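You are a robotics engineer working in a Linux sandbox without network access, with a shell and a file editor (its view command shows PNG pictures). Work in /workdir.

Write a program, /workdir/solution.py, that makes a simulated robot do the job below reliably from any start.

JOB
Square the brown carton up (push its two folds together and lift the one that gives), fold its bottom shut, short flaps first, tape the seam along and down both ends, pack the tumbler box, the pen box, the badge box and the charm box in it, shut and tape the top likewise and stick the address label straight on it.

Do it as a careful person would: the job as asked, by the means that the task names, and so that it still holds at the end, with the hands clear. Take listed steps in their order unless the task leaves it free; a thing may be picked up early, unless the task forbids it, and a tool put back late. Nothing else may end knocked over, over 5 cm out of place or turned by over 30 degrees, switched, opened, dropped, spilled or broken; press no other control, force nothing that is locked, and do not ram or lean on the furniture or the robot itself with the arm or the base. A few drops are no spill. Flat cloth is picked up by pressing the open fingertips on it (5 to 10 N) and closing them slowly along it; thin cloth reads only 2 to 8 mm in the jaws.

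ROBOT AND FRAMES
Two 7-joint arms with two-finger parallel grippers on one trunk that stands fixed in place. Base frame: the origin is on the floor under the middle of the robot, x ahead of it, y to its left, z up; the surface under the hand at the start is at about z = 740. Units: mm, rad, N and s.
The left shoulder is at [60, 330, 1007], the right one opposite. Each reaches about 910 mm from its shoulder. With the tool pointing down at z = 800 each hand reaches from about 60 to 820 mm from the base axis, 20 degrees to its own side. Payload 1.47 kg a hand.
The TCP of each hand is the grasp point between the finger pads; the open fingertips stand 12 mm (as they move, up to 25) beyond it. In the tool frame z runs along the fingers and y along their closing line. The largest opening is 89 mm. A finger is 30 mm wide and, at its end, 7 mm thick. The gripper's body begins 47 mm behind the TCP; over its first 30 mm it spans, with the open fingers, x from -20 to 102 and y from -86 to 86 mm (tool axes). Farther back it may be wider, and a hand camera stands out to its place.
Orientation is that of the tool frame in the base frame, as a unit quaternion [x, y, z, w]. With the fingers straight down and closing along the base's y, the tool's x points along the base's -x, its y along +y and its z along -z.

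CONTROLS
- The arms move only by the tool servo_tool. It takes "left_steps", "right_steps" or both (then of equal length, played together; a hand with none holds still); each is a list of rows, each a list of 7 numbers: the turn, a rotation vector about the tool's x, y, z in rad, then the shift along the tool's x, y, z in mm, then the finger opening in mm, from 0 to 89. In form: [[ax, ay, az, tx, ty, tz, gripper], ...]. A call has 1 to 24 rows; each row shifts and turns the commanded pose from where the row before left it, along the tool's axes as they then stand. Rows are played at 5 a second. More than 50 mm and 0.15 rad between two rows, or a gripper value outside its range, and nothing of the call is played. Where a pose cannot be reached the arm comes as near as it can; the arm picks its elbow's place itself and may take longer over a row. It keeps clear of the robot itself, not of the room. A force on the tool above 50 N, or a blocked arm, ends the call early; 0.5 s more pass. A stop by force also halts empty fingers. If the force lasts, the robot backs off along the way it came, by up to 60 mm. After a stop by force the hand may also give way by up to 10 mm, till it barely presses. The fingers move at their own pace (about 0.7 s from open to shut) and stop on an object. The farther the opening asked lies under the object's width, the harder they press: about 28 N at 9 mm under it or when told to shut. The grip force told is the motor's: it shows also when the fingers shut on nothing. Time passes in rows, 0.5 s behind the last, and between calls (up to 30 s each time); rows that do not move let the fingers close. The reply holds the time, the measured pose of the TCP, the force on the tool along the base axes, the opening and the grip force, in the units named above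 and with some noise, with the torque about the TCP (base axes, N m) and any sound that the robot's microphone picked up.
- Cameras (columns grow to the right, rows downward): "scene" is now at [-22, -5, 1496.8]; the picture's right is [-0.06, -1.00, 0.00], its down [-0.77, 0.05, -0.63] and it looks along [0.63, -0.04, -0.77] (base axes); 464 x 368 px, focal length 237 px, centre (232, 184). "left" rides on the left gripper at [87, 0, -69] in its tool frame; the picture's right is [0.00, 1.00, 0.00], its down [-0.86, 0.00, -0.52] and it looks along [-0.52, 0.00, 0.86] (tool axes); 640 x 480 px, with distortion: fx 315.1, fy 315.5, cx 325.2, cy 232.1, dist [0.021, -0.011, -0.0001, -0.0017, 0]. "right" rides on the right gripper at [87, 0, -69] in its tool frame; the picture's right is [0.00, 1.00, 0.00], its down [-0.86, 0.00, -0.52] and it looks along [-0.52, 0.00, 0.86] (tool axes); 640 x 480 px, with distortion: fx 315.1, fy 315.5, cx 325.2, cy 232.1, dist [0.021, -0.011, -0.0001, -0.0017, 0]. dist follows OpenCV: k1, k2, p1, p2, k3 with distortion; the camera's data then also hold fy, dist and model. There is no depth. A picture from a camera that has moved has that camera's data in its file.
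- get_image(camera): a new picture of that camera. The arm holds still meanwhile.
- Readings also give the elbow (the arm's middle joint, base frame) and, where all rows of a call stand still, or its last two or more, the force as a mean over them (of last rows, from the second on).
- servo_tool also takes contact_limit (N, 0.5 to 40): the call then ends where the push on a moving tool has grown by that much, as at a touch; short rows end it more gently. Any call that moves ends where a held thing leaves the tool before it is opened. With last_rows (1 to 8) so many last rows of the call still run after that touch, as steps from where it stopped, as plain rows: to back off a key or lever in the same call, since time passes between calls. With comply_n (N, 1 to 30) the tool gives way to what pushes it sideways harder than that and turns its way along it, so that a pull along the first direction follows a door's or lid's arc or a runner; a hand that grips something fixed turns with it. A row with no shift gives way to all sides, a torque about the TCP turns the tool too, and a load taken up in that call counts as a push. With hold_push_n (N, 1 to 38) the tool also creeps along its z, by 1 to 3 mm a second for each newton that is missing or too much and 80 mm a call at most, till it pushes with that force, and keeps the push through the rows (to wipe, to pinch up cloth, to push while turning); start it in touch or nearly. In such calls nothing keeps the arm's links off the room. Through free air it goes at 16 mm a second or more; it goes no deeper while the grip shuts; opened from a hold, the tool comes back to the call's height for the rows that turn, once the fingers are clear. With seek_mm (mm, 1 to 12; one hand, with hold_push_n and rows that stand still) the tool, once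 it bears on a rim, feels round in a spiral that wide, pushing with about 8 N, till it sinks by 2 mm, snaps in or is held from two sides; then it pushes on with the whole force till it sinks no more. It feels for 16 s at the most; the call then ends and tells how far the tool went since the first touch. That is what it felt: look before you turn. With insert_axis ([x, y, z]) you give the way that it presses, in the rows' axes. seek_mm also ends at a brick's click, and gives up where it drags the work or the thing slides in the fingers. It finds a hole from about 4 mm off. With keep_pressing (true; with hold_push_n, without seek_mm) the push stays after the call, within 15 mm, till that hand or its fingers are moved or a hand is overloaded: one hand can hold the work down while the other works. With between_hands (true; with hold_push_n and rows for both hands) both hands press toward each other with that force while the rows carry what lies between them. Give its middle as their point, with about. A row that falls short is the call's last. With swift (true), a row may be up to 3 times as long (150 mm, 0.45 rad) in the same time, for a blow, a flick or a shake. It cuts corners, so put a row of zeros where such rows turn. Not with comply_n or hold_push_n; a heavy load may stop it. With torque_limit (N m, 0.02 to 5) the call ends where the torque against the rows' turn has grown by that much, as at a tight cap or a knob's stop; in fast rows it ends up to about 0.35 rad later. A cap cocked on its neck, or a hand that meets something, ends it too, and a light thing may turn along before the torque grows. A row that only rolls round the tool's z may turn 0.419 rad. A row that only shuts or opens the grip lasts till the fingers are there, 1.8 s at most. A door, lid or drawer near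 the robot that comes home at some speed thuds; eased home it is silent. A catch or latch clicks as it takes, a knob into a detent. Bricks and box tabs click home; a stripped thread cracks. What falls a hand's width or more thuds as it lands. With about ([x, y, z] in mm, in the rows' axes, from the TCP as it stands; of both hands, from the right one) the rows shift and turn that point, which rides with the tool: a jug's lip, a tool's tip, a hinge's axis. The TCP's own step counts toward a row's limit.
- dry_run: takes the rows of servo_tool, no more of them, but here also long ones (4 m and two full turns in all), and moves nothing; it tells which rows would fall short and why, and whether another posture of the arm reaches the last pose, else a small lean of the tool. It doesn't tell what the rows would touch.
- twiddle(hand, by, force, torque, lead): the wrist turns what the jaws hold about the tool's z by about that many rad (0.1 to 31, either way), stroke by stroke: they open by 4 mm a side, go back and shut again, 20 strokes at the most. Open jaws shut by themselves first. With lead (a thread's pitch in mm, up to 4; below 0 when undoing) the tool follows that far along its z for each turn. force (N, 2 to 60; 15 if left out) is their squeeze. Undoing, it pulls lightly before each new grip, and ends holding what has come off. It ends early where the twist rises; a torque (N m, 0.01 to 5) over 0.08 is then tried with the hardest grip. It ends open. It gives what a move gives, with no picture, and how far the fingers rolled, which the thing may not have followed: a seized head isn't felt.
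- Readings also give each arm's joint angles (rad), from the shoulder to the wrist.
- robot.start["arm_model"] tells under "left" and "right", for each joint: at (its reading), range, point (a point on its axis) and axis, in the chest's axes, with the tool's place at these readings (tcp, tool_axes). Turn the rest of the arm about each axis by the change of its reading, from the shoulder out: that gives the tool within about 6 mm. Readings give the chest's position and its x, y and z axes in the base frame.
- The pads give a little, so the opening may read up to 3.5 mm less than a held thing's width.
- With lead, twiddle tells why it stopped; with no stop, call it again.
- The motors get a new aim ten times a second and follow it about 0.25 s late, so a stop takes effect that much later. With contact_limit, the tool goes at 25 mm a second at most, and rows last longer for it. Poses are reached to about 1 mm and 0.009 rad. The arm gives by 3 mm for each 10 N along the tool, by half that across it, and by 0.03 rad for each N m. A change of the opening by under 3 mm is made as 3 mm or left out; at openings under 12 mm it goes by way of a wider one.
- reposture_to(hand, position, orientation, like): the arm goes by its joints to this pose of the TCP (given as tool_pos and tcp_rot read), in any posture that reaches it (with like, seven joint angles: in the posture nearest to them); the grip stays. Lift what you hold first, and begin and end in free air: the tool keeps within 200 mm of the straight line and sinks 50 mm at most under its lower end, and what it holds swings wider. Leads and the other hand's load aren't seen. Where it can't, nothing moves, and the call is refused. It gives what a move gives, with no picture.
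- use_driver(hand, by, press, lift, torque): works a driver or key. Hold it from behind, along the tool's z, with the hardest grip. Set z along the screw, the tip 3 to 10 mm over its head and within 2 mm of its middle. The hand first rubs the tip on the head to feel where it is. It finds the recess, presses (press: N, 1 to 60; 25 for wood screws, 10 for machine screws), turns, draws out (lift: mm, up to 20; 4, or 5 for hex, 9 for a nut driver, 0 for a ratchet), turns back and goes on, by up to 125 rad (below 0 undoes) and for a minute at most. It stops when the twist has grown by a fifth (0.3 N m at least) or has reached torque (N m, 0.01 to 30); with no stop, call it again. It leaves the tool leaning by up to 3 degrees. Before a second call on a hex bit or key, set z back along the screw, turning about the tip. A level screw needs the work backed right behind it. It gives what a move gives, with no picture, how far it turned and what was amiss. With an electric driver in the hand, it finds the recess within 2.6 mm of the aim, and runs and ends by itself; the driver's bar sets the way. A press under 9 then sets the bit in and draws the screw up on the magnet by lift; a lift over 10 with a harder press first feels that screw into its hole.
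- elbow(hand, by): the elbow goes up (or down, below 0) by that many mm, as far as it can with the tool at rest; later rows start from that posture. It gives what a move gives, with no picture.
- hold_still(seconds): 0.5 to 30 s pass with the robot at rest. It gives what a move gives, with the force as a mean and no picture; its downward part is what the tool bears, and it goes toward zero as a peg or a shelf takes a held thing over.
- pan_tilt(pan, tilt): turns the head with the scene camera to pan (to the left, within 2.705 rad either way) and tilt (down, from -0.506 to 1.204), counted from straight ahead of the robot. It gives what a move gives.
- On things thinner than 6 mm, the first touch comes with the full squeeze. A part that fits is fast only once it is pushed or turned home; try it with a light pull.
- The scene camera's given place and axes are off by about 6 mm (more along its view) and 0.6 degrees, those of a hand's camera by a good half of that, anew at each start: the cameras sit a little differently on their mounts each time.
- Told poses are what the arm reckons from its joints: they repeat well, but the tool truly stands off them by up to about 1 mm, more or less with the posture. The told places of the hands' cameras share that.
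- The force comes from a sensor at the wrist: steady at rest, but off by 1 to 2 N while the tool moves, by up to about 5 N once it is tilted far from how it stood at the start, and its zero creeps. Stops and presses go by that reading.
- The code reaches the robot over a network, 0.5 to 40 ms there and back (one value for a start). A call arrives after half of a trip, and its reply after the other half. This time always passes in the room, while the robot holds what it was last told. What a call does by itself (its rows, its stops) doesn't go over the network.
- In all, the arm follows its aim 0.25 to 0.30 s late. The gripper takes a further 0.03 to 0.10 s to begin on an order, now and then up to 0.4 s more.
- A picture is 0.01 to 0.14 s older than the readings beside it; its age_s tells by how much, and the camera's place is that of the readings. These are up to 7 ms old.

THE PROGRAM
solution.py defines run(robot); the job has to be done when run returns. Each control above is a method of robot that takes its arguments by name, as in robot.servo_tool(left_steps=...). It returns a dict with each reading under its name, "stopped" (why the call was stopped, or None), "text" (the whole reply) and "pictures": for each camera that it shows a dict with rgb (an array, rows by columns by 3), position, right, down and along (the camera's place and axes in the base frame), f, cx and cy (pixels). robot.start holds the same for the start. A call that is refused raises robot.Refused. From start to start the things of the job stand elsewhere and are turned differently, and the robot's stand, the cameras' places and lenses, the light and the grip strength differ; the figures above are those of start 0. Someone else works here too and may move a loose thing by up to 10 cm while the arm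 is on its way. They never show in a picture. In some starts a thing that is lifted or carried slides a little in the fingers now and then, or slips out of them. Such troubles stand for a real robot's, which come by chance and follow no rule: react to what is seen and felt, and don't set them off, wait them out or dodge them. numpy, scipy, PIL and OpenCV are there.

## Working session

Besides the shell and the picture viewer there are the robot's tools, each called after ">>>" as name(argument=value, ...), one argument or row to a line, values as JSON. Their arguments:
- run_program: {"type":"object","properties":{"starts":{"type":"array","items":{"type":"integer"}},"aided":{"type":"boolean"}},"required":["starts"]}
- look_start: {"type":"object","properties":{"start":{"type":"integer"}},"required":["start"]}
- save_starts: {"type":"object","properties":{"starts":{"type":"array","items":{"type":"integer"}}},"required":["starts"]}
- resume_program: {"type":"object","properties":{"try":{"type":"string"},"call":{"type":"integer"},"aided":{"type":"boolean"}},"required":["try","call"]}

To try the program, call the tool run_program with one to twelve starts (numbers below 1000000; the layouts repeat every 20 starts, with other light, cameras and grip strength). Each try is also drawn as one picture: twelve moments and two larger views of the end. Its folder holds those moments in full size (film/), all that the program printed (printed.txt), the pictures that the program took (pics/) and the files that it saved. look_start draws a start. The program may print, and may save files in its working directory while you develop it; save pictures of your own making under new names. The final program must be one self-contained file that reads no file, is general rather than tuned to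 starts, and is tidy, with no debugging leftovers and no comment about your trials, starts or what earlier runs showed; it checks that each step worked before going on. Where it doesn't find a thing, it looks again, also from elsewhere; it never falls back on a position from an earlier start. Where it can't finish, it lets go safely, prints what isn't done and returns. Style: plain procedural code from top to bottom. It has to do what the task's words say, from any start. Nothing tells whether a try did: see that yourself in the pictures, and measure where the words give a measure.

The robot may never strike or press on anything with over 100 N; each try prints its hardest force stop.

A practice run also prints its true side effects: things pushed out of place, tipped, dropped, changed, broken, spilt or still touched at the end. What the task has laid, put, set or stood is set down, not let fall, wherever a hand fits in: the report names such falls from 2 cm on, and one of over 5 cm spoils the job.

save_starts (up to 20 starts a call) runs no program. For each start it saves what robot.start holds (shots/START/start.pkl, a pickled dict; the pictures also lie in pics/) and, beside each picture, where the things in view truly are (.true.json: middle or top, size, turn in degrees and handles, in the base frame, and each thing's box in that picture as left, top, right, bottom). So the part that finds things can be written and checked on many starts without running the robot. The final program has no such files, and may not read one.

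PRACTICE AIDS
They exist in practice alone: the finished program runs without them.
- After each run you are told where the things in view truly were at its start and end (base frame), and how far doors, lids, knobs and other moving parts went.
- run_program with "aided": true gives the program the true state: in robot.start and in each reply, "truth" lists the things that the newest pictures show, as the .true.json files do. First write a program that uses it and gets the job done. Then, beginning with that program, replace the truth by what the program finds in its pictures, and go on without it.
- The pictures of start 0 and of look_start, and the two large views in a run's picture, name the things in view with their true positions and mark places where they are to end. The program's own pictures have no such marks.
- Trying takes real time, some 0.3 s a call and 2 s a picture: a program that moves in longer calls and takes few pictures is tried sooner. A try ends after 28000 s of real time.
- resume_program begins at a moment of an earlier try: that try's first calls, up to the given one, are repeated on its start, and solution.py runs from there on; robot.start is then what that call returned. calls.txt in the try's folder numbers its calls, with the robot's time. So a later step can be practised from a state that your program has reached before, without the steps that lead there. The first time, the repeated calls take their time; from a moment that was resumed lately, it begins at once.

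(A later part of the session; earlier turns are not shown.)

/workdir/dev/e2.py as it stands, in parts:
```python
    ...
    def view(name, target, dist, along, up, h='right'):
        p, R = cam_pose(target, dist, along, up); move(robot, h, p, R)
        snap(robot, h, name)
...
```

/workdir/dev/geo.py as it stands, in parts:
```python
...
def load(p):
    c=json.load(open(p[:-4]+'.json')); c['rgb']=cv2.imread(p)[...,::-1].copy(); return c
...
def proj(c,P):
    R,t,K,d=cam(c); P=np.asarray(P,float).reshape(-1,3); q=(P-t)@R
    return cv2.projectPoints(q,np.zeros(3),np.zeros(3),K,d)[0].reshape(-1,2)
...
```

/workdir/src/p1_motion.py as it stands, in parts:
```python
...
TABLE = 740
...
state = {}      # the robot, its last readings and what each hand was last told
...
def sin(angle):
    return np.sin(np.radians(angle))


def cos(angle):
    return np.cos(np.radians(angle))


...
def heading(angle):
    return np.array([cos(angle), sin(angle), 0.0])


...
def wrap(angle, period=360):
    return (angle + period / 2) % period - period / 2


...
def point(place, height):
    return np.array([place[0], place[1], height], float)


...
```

View /workdir/tmp/a.png

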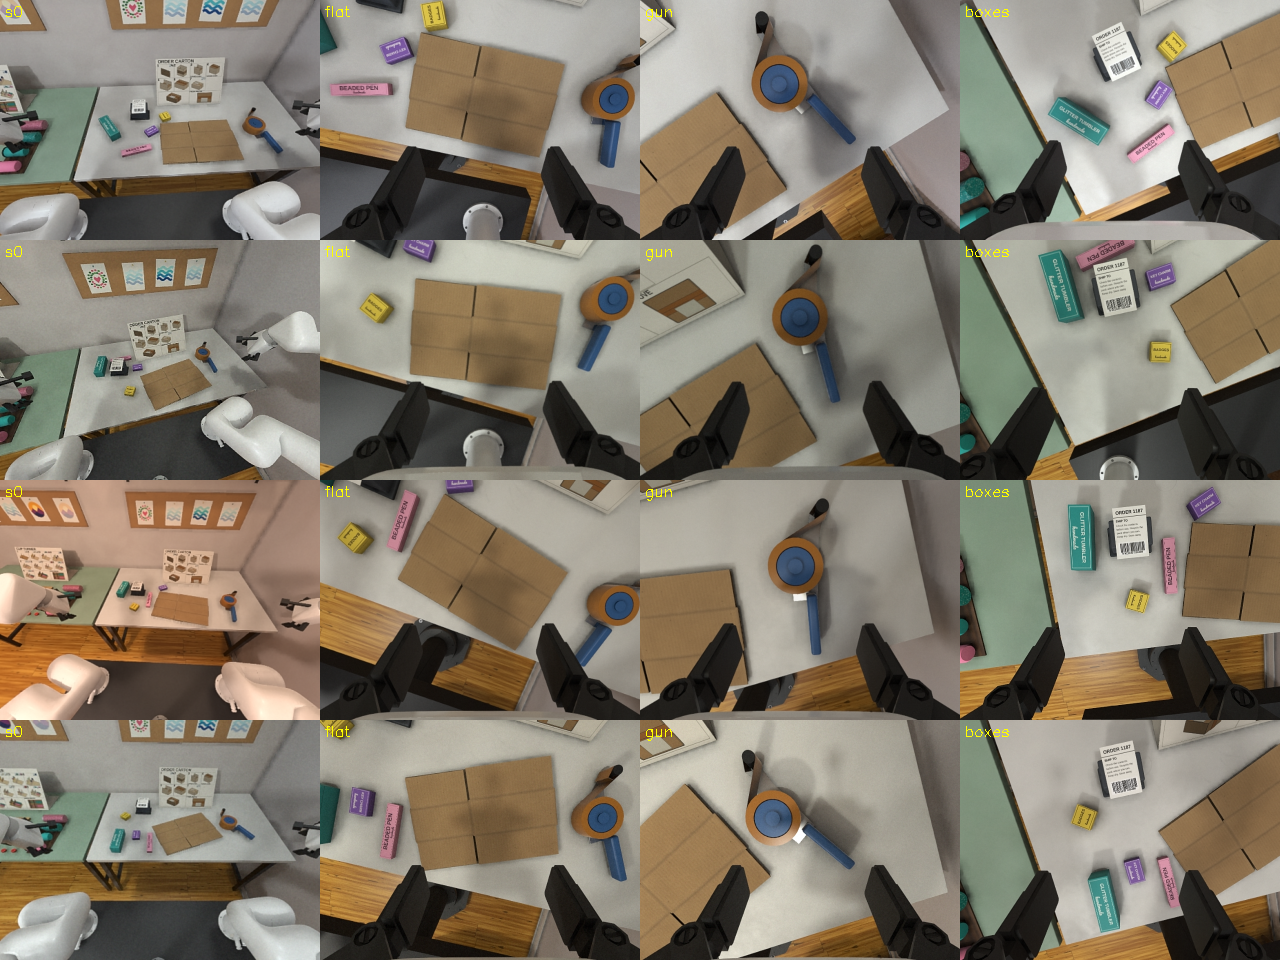

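View /workdir/tmp/b.png

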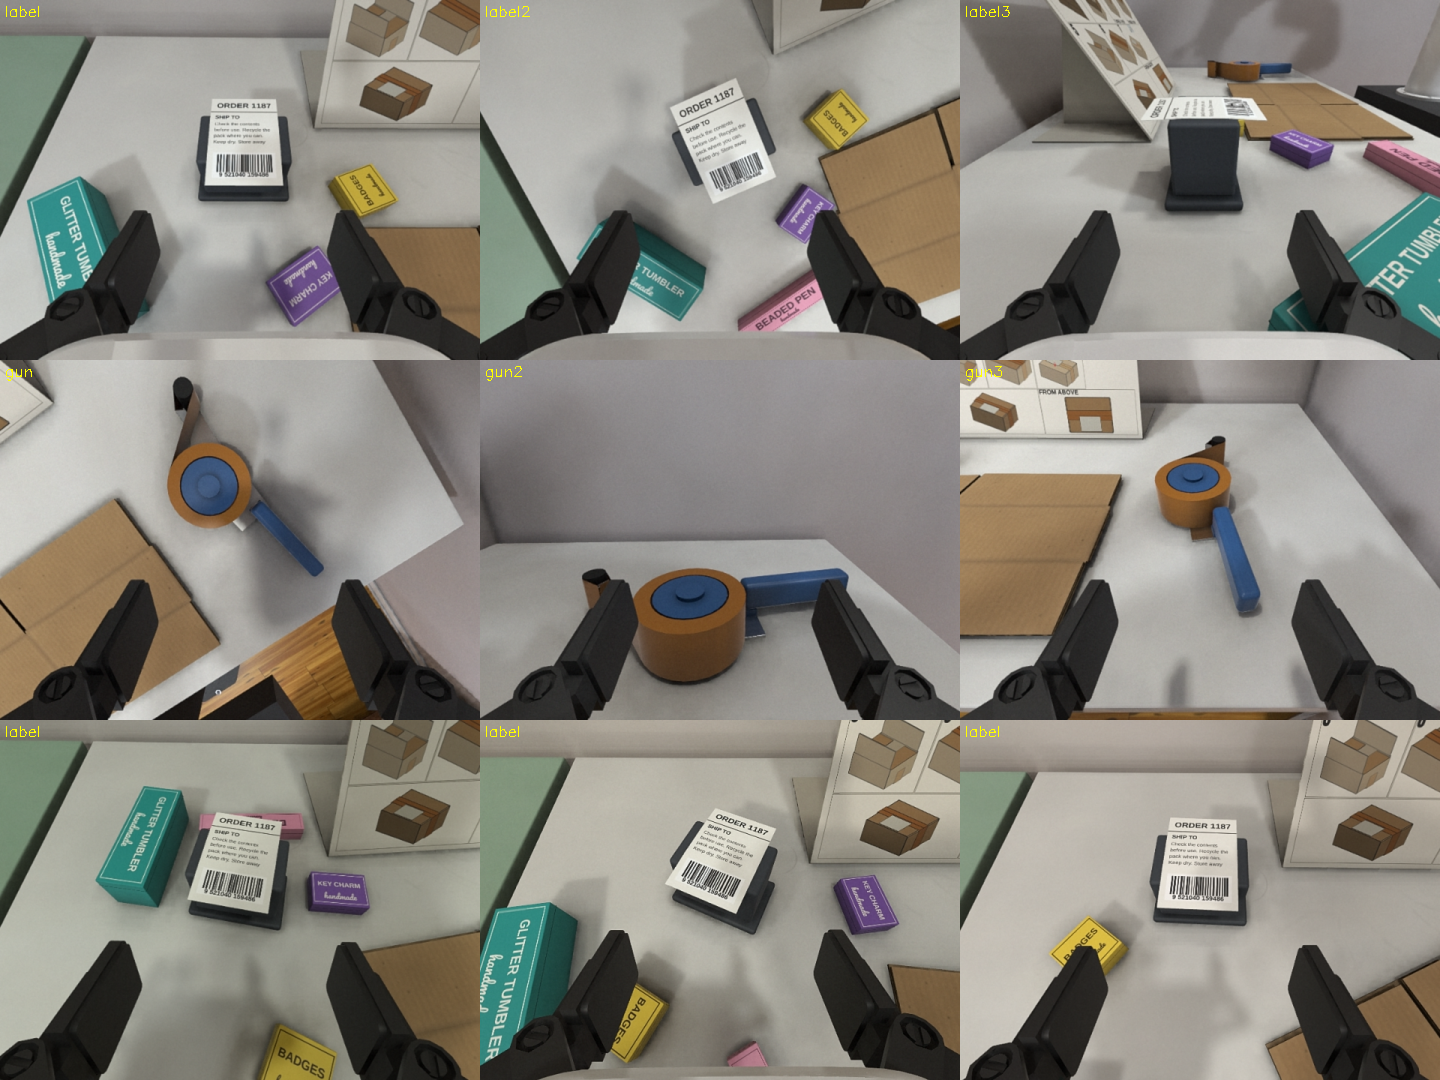

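```bash
cd /workdir/dev; cat > cs.py <<'EOF'
import glob, json, numpy as np, cv2
from geo import *
def white(rgb):
    px = rgb.reshape(-1, 3).astype(float); low = px.min(1); a, b = np.percentile(low, [75, 95]); return np.median(px[(low >= a) & (low <= b)], 0)
out = {}
for s in range(20):
    for cam_ in ('scene', 'left', 'right'):
        c = load(f'/workdir/shots/{s}/pics/000_{cam_}.png'); w = white(c['rgb'])
        hsv = cv2.cvtColor((c['rgb'] / w).astype(np.float32), cv2.COLOR_RGB2HSV)
        for t in json.load(open(f'/workdir/shots/{s}/pics/000_{cam_}.true.json'))['things']:
            n = t['name']
            if not (n.endswith('box') or n in ('brown carton', 'label block', 'address label')): continue
            a = np.radians(t['yaw']); u = np.array([np.cos(a), np.sin(a), 0]); v = np.array([-u[1], u[0], 0]); cc = np.array(t['centre']); L, W, H = np.array(t['size']) / 2
            if n == 'brown carton': cc = cc + 85 * u; L, W, H = 205, 136, 6
            P = [cc + i * L * u * 0.75 + j * W * v * 0.7 + k * H * np.array([0, 0, .7]) for i in (-1, 1) for j in (-1, 1) for k in (-1, 1)]
            m = np.zeros(c['rgb'].shape[:2], np.uint8); cv2.fillConvexPoly(m, cv2.convexHull(proj(c, P).astype(np.int32)), 1)
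            if m.sum() > 15: out.setdefault((n, cam_ == 'scene'), []).append(np.median(hsv[m > 0], 0))
        P = [[x, y, 740] for x in range(420, 720, 10) for y in range(-400, 300, 10)]; uv = proj(c, P).astype(int); ok = (uv > 0).all(1) & (uv < c['rgb'].shape[1::-1]).all(1)
        p = hsv[uv[ok, 1], uv[ok, 0]]; p = p[(p[:, 2] > 0.7) & (p[:, 1] < 0.2)]
        if len(p) > 50: out.setdefault(('table', cam_ == 'scene'), []).append([*np.percentile(p[:, 1], [50, 95]) * 100 , np.median(p[:, 2])])
for k, v in sorted(out.items()):
    v = np.array(v); print(k, len(v), *['%s' % np.round(np.percentile(v[:, i], [0, 10, 50, 90, 100]), 2 * (i > 0)) for i in range(3)])
for s in (0, 2, 3, 6, 12, 18):
    c = load(f'/workdir/runs/031_start{s}/gun.png'); w = white(load(f'/workdir/shots/{s}/pics/000_right.png')['rgb']); hsv = cv2.cvtColor((c['rgb'] / w).astype(np.float32), cv2.COLOR_RGB2HSV)
    b = hsv[(abs(hsv[..., 0] - 215) < 30) & (hsv[..., 1] > 0.3) & (hsv[..., 2] > 0.2)]; o = hsv[:260, 220:400]; o = o[(abs(o[..., 0] - 30) < 15) & (o[..., 1] > 0.6)]
    print(s, w, np.percentile(b, [5, 50, 95], axis=0).T.round(2).tolist(), np.median(o, 0).round(2), white(c['rgb']))
EOF
python3 cs.py | sed 's/0\{6,\}[0-9]*//g; s/9\{6,\}[0-9]*//g'
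```

```text
('address label', False) 38 [ 26.  32.  84. 236. 254.] [0.01 0.01 0.02 0.04 0.09] [0.2  0.38 1.04 1.14 1.18]
('address label', True) 20 [ 35.  38.  71. 208. 212.] [0.01 0.01 0.02 0.04 0.06] [0.31 0.69 0.98 1.06 1.09]
('badge box', False) 34 [46. 48. 49. 50. 51.] [0.16 0.64 0.66 0.67 0.67] [0.21 0.85 1.02 1.06 1.18]
('badge box', True) 20 [48. 48. 49. 50. 50.] [0.53 0.57 0.61 0.63 0.65] [0.68 0.82 0.92 0.98 1.06]
('brown carton', False) 37 [31. 32. 32. 33. 33.] [0.39 0.4  0.41 0.42 0.43] [0.62 0.65 0.74 0.8  0.83]
('brown carton', True) 19 [31. 32. 32. 33. 33.] [0.4  0.41 0.42 0.43 0.43] [0.59 0.61 0.67 0.74 0.75]
('charm box', False) 35 [ 31. 261. 266. 267. 269.] [0.03 0.13 0.43 0.45 0.48] [0.19 0.34 0.8  0.9  0.95]
('charm box', True) 20 [212. 262. 267. 269. 273.] [0.02 0.06 0.36 0.4  0.45] [0.22 0.67 0.74 0.86 1.02]
('label block', False) 32 [ 26. 196. 216. 225. 230.] [0.02 0.03 0.05 0.11 0.12] [0.2  0.21 0.3  0.83 1.05]
('label block', True) 16 [ 37.  43. 181. 212. 215.] [0.02 0.03 0.04 0.06 0.08] [0.19 0.27 0.51 0.85 0.92]
('pen box', False) 37 [ 64. 332. 333. 335. 336.] [0.02 0.29 0.31 0.32 0.33] [0.61 0.82 1.01 1.13 1.16]
('pen box', True) 20 [329. 331. 334. 338. 340.] [0.16 0.25 0.28 0.3  0.31] [0.74 0.84 0.91 1.02 1.03]
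('table', False) 40 [1. 1. 1. 2. 9.] [2.58 2.81 3.99 5.67 9.95] [0.91 0.93 0.98 1.03 1.28]
('table', True) 20 [1. 1. 2. 3. 3.] [ 5.27  6.19  7.7   9.18 10.31] [0.83 0.88 0.92 0.95 0.96]
('tumbler box', False) 33 [176. 178. 179. 181. 184.] [0.46 0.55 0.59 0.63 0.64] [0.43 0.48 0.68 0.75 0.8 ]
('tumbler box', True) 20 [176. 176. 179. 180. 181.] [0.07 0.46 0.55 0.59 0.6 ] [0.51 0.58 0.65 0.7  0.71]
0 [195. 193. 187.] [[215.62, 217.38, 220.34], [0.42, 0.52, 0.6], [0.41, 0.56, 0.68]] [29.71  0.67  0.73] [188. 187. 183.]
2 [159. 159. 147.] [[214.45, 216.58, 219.75], [0.44, 0.57, 0.62], [0.4, 0.52, 0.67]] [30.18  0.7   0.65] [155. 156. 145.]
3 [192. 186. 180.] [[214.25, 217.24, 221.15], [0.42, 0.55, 0.61], [0.37, 0.46, 0.64]] [29.44  0.69  0.69] [171. 165. 161.]
6 [176. 171. 159.] [[215.59, 217.09, 219.18], [0.42, 0.52, 0.6], [0.46, 0.64, 0.72]] [30.03  0.69  0.76] [173. 168. 157.]
12 [199. 186. 170.] [[214.27, 216.85, 220.16], [0.43, 0.54, 0.6], [0.33, 0.44, 0.62]] [30.07  0.7   0.57] [173. 164. 152.]
18 [173. 169. 155.] [[214.98, 217.36, 220.05], [0.38, 0.49, 0.57], [0.47, 0.77, 0.94]] [29.75  0.67  0.93] [194. 190. 175.]
```

```bash
cd /workdir/src; python3 - <<'EOF'
import json
print({(json.load(open(f'/workdir/shots/{s}/pics/000_{c}.json')).get('model'), c) for s in range(20) for c in ('scene','left','right')}, [round(json.load(open(f'/workdir/shots/{s}/pics/000_scene.json'))['f']) for s in range(20)], [round(json.load(open(f'/workdir/shots/{s}/pics/000_left.json'))['f']) for s in range(20)])
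EOF
cat > p2_vision.py <<'EOF'


# ---------------------------------------------------------------- pictures

# Hue, hue tolerance and least and most saturation, after white balance.
COLOURS = {'carton': (32, 9, 0.27, 0.57), 'tape': (30, 9, 0.6, 0.9), 'gun': (217, 14, 0.3, 1),
           'tumbler box': (179, 14, 0.3, 1), 'pen box': (334, 20, 0.16, 0.7), 'badge box': (50, 8, 0.42, 1),
           'charm box': (267, 18, 0.2, 1)}
CAMERA_AT = np.array([87, 0, -69])


def white_of(shot):
    """The colour of the table and the arms, the brightest large things in a picture."""
    pixels = shot['rgb'].reshape(-1, 3).astype(float)
    weakest = pixels.min(1)
    low, high = np.percentile(weakest, [75, 95])
    return np.median(pixels[(weakest >= low) & (weakest <= high)], 0)


def picture(camera):
    shot = state['robot'].get_image(camera=camera)['pictures'][camera]
    lens = np.array([[shot['f'], 0, shot['cx']], [0, shot.get('fy', shot['f']), shot['cy']], [0, 0, 1]])
    rgb = cv2.undistort(shot['rgb'], lens, np.array(shot.get('dist', np.zeros(5)), float))
    rgb = cv2.GaussianBlur((rgb / state['white'][camera]).astype(np.float32), (0, 0), 0.7)
    hue, saturation, value = cv2.split(cv2.cvtColor(rgb, cv2.COLOR_RGB2HSV))
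    return {'place': np.array(shot['position'], float), 'hue': hue, 'saturation': saturation, 'value': value,
            'matrix': lens @ np.array([shot['right'], shot['down'], shot['along']], float)}


def project(view, points):
    image = (np.asarray(points, float) - view['place']) @ view['matrix'].T
    return image[..., :2] / np.maximum(image[..., 2:], 20)


def back_project(view, pixel, height):
    ray = np.linalg.solve(view['matrix'], [*pixel, 1])
    return view['place'] + ray * (height - view['place'][2]) / ray[2]


def sample(view, image, points):
    """The values of an image where these points show in it; 0 outside."""
    pixels = project(view, points).astype(np.float32).reshape(-1, np.shape(points)[-2], 2)
    return cv2.remap(image.astype(np.float32), pixels, None, cv2.INTER_LINEAR).reshape(np.shape(points)[:-1])


def coloured(view, name):
    hue, tolerance, least, most = COLOURS[name]
    return ((abs(wrap(view['hue'] - hue)) < tolerance) & (view['saturation'] > least) & (view['saturation'] < most)
            & (view['value'] > 0.14))


def plain(view):
    return (view['saturation'] < 0.13) & (view['value'] > 0.42)


def evidence_of(view, name):
    """1 where a pixel has the thing's colour, -1 where it shows the background, 0 where it tells nothing."""
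    lettering = np.ones((view['value'].shape[1] // 100 | 1,) * 2, np.uint8)
    if name == 'label block':
        dark = (view['value'] < 0.42) & (view['saturation'] < 0.35)
        member = cv2.morphologyEx(dark.astype(np.uint8), cv2.MORPH_OPEN, lettering) > 0
        background = view['value'] > 0.42
    else:
        member = cv2.morphologyEx(coloured(view, name).astype(np.uint8), cv2.MORPH_CLOSE, lettering) > 0
        background = plain(view) | coloured(view, 'carton')
    return member.astype(np.float32) - (background & ~member)


def cuboid(size, middle=(0, 0), foot=0):
    return np.array([[middle[0] + i * size[0] / 2, middle[1] + j * size[1] / 2, foot + k * size[2]]
                     for i in (-1, 1) for j in (-1, 1) for k in (0, 1)])


def silhouette(view, shape, at, turn):
    """A shape is a list of convex parts, each (corners, shade); shade 0 hides what was drawn before."""
    canvas = np.zeros(view['value'].shape, np.uint8)
    axes = np.array([heading(turn), heading(turn + 90), Z])
    for corners, shade in shape:
        pixels = np.clip(project(view, at + corners @ axes), -3000, 3000)
        cv2.fillConvexPoly(canvas, cv2.convexHull((16 * pixels).round().astype(np.int32)), shade, shift=4)
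    return canvas


def fit(view, evidence, shape, at, turn, first=16, last=0.5):
    """Slides and turns a shape till it covers the most evidence; gives that sum, the place and the heading."""
    lever = np.linalg.norm(np.vstack([corners for corners, _ in shape])[:, :2], axis=1).max()
    moves = [(i, j, k) for i in (0, -1, 1) for j in (0, -1, 1) for k in (0, -1, 1)]
    step = first
    while True:
        tries = [(at + step * (i * heading(turn) + j * heading(turn + 90)), turn + np.degrees(k * step / lever))
                 for i, j, k in moves]
        masks = [silhouette(view, shape, *placing) for placing in tries]
        sums = [cv2.mean(evidence, mask)[0] * cv2.countNonZero(mask) for mask in masks]
        best = int(np.argmax(sums))
        at, turn = tries[best]
        if best == 0 and step <= last:
            return sums[0], at, turn
        step /= 1 if best else 2


def match(view, name, shapes, at, turns):
    """The best fit among shapes and headings near a place. Its 'seen' is the share of it that shows as it should."""
    evidence = evidence_of(view, name)
    soft = cv2.GaussianBlur(evidence, (0, 0), evidence.shape[1] / 450)
    rough = [(*fit(view, soft, shape, at, turn, last=4), index) for index, shape in enumerate(shapes) for turn in turns]
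    _, at, turn, index = max(rough, key=lambda result: result[0])
    total, at, turn = fit(view, soft, shapes[index], at, turn, first=4)
    inside = evidence[silhouette(view, shapes[index], at, turn) > 0]
    pixels = project(view, at + shapes[index][0][0] @ [heading(turn), heading(turn + 90), Z])
    whole = ((pixels > -8) & (pixels < np.array(evidence.shape[::-1]) + 8)).all()
    return {'at': at, 'turn': turn, 'shape': index, 'sum': total, 'whole': whole, 'seen': inside.mean() if inside.size else 0}


def blobs(view, name, height):
    """Where patches of a thing's colour lie on the work table, the largest first."""
    _, _, stats, middles = cv2.connectedComponentsWithStats((evidence_of(view, name) > 0).astype(np.uint8))
    order = [i for i in 1 + np.argsort(-stats[1:, cv2.CC_STAT_AREA]) if stats[i, cv2.CC_STAT_AREA] >= 8]
    places = [point(back_project(view, middles[i], height), TABLE) for i in order]
    near, left = state['table']
    return [place for place in places if near - 10 < place[0] < near + 560 and left - 1250 < place[1] < left]


def find_table(view):
    """The x of the work table's near edge and the y of its left edge."""
    xs, ys = np.arange(120, 800, 4.0), np.arange(-300, 700, 4.0)
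    grid = np.stack([*np.meshgrid(xs, ys, indexing='ij'), np.full((len(xs), len(ys)), TABLE)], -1)
    top = cv2.morphologyEx((sample(view, plain(view), grid) > 0.5).astype(np.uint8), cv2.MORPH_OPEN, np.ones((3, 3)))
    _, labels, stats, _ = cv2.connectedComponentsWithStats(top)
    top = labels == 1 + np.argmax(stats[1:, cv2.CC_STAT_AREA])
    near = np.percentile([xs[column.argmax()] for column in top[:, (ys > -150) & (ys < 280)].T if column.any()], 30)
    left = np.median([ys[::-1][row.argmax()] for row in top[(xs > near + 20) & (xs < near + 300), ::-1] if row.any()])
    return near, left
EOF
cat > ../dev/off.py <<'EOF'
import json, glob, sys, time
exec(open('/workdir/src/p1_motion.py').read()); exec(open('/workdir/src/p2_vision.py').read())
np.set_printoptions(precision=1, suppress=True, linewidth=200)
def shot(p):
    c = json.load(open(p[:-4] + '.json')); c['rgb'] = cv2.imread(p)[..., ::-1].copy(); return c
class Fake:
    def get_image(self, camera): return {'pictures': {camera: self.s}}
state['robot'] = Fake()
def whites(s): state['white'] = {c: white_of(shot(f'/workdir/shots/{s}/pics/000_{c}.png')) for c in ('scene', 'left', 'right')}
def view_of(p, cam):
    state['robot'].s = shot(p); return picture(cam)
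def truth(s):
    return {t['name']: t for f in glob.glob('/workdir/shots/%d/pics/*.true.json' % s) for t in json.load(open(f))['things']}
def overlay(v, shape, at, turn, im=None):
    if im is None: im = np.clip(cv2.cvtColor(cv2.merge([v['hue'], v['saturation'], v['value']]), cv2.COLOR_HSV2BGR) * 200, 0, 255).astype(np.uint8)
    m = silhouette(v, shape, at, turn); im[cv2.morphologyEx(m, cv2.MORPH_GRADIENT, np.ones((2, 2))) > 0] = (0, 0, 255); return im
EOF
cat > ../dev/v1.py <<'EOF'
exec(open('off.py').read())
from scipy.optimize import minimize
GUNS = {0: (474, -591, 10), 2: (536, -523, -5), 6: (605, -498, -12), 12: (568, -650, 3), 18: (675, -512, 31)}
def disc(r, c, z): return np.array([[c[0] + r * cos(a), c[1] + r * sin(a), z] for a in range(0, 360, 15)])
def gun(p): return [(cuboid((p[0], p[1], p[2]), p[3:5], p[5]), 1), (disc(p[6], p[7:9], p[9]), 1)]
def label(p): return [(cuboid((p[0], p[1], 89)), 1), (cuboid((p[2], p[3], p[4])), 1), (cuboid((p[5], p[6], 0), foot=90), 0)]
G = []; L = []
for s in GUNS:
    whites(s); T = truth(s)
    for n in ('gun', 'flat') + (('gun2', 'gun3') if s == 0 else ()):
        v = view_of(f'../runs/031_start{s}/{n}.png', 'right'); G.append((v, cv2.GaussianBlur(evidence_of(v, 'gun'), (0, 0), 1.5), point(GUNS[s], 740), GUNS[s][2]))
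    for n in ('label', 'label2', 'boxes') + (('label3',) if s == 0 else ()):
        v = view_of(f'../runs/031_start{s}/{n}.png', 'left'); t = T['address label']; L.append((v, cv2.GaussianBlur(evidence_of(v, 'label block'), (0, 0), 1.5), point(t['centre'], 740), t['yaw'] + 90))
for D, mk, p in ((G, gun, [125, 22, 36, -91, -17, 13, 37, 37.5, 9.5, 58]), (L, label, [58, 100, 80, 120, 10, 114, 76])):
    p = np.array(p, float)
    for it in range(2):
        P = [fit(v, e, mk(p), at, t, first=4)[1:] for v, e, at, t in D]
        def sc(p): return sum((e * silhouette(v, mk(p), *pl)).sum() for (v, e, _, _), pl in zip(D, P))
        for step in (2, 2, 1, 1):
            for i in range(len(p)):
                c = [p + d * step * np.eye(len(p))[i] for d in (0, -1, 1)]; p = max(c, key=sc)
    print(p); print(np.array([[*(np.array([heading(t), heading(t + 90)]) @ (pl[0] - at)), pl[1] - t] for (v, e, at, t), pl in zip(D, P)]).T)
    ims = [overlay(D[i][0], mk(p), *P[i]) for i in ((0, 2, 3) if D is G else (0, 1, 3))]
    cv2.imwrite('../tmp/%s.png' % ('a' if D is G else 'b'), np.hstack(ims))
a = np.vstack([cv2.imread('../tmp/a.png'), cv2.imread('../tmp/b.png')]); cv2.imwrite('../tmp/a.png', cv2.resize(a, None, fx=0.75, fy=0.75, interpolation=cv2.INTER_AREA))
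for s in range(20):
    whites(s); print(s, np.array(find_table(view_of(f'../shots/{s}/pics/000_scene.png', 'scene'))), end='; ')
EOF
cd ../dev; time python3 v1.py
```

```text
{(None, 'scene'), ('radial', 'left'), ('radial', 'right')} [237, 213, 188, 228, 208, 238, 182, 178, 182, 236, 184, 190, 189, 175, 208, 229, 192, 192, 209, 184] [315, 315, 315, 315, 315, 315, 315, 315, 315, 315, 315, 315, 315, 315, 315, 315, 315, 315, 315, 315]
[123.   19.   31.  -87.  -17.   16.   36.   33.5   8.5  57. ]
[[-1.  -0.9  4.1 -4.   2.   0.1  1.1 -3.9  1.5 -2.9 -1.   2. ]
 [ 2.   6.  10.   2.5 -2.5  7.5  1.9  9.5  3.5  8.  -3.   0.1]
 [ 0.2  0.2  1.1  0.6  0.   0.2 -0.2  0.9  0.6  0.   0.4  0.8]]
[ 58.  96.  76. 116.  12. 117.  78.]
[[ 3.   2.  -4.   1.5 -0.5  1.5  5.5 -3.  -3.  -5.   5.   5.5  5.  -2.   1.5  2.5]
 [ 0.  -0.1  1.  -3.1  5.   3.5  3.  -0.  -0.  -0.5  2.  -0.   0.   2.3  4.5  4.5]
 [-0.4  3.3 -0.8  0.8  0.4  0.4  0.8 -0.4  0.4  0.4 -0.8  0.   0.4 -0.4  0.8  0.4]]
0 [244. 372.]; 1 [344. 380.]; 2 [200. 424.]; 3 [352. 328.]; 4 [336. 316.]; 5 [200. 460.]; 6 [392. 472.]; 7 [364. 372.]; 8 [292. 484.]; 9 [244. 312.]; 10 [288. 440.]; 11 [200. 384.]; 12 [256. 332.]; 13 [240. 320.]; 14 [404. 388.]; 15 [232. 440.]; 16 [344. 328.]; 17 [276. 328.]; 18 [400. 448.]; 19 [388. 376.]; 
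real	0m6.536s
user	0m6.405s
sys	0m0.304s
```

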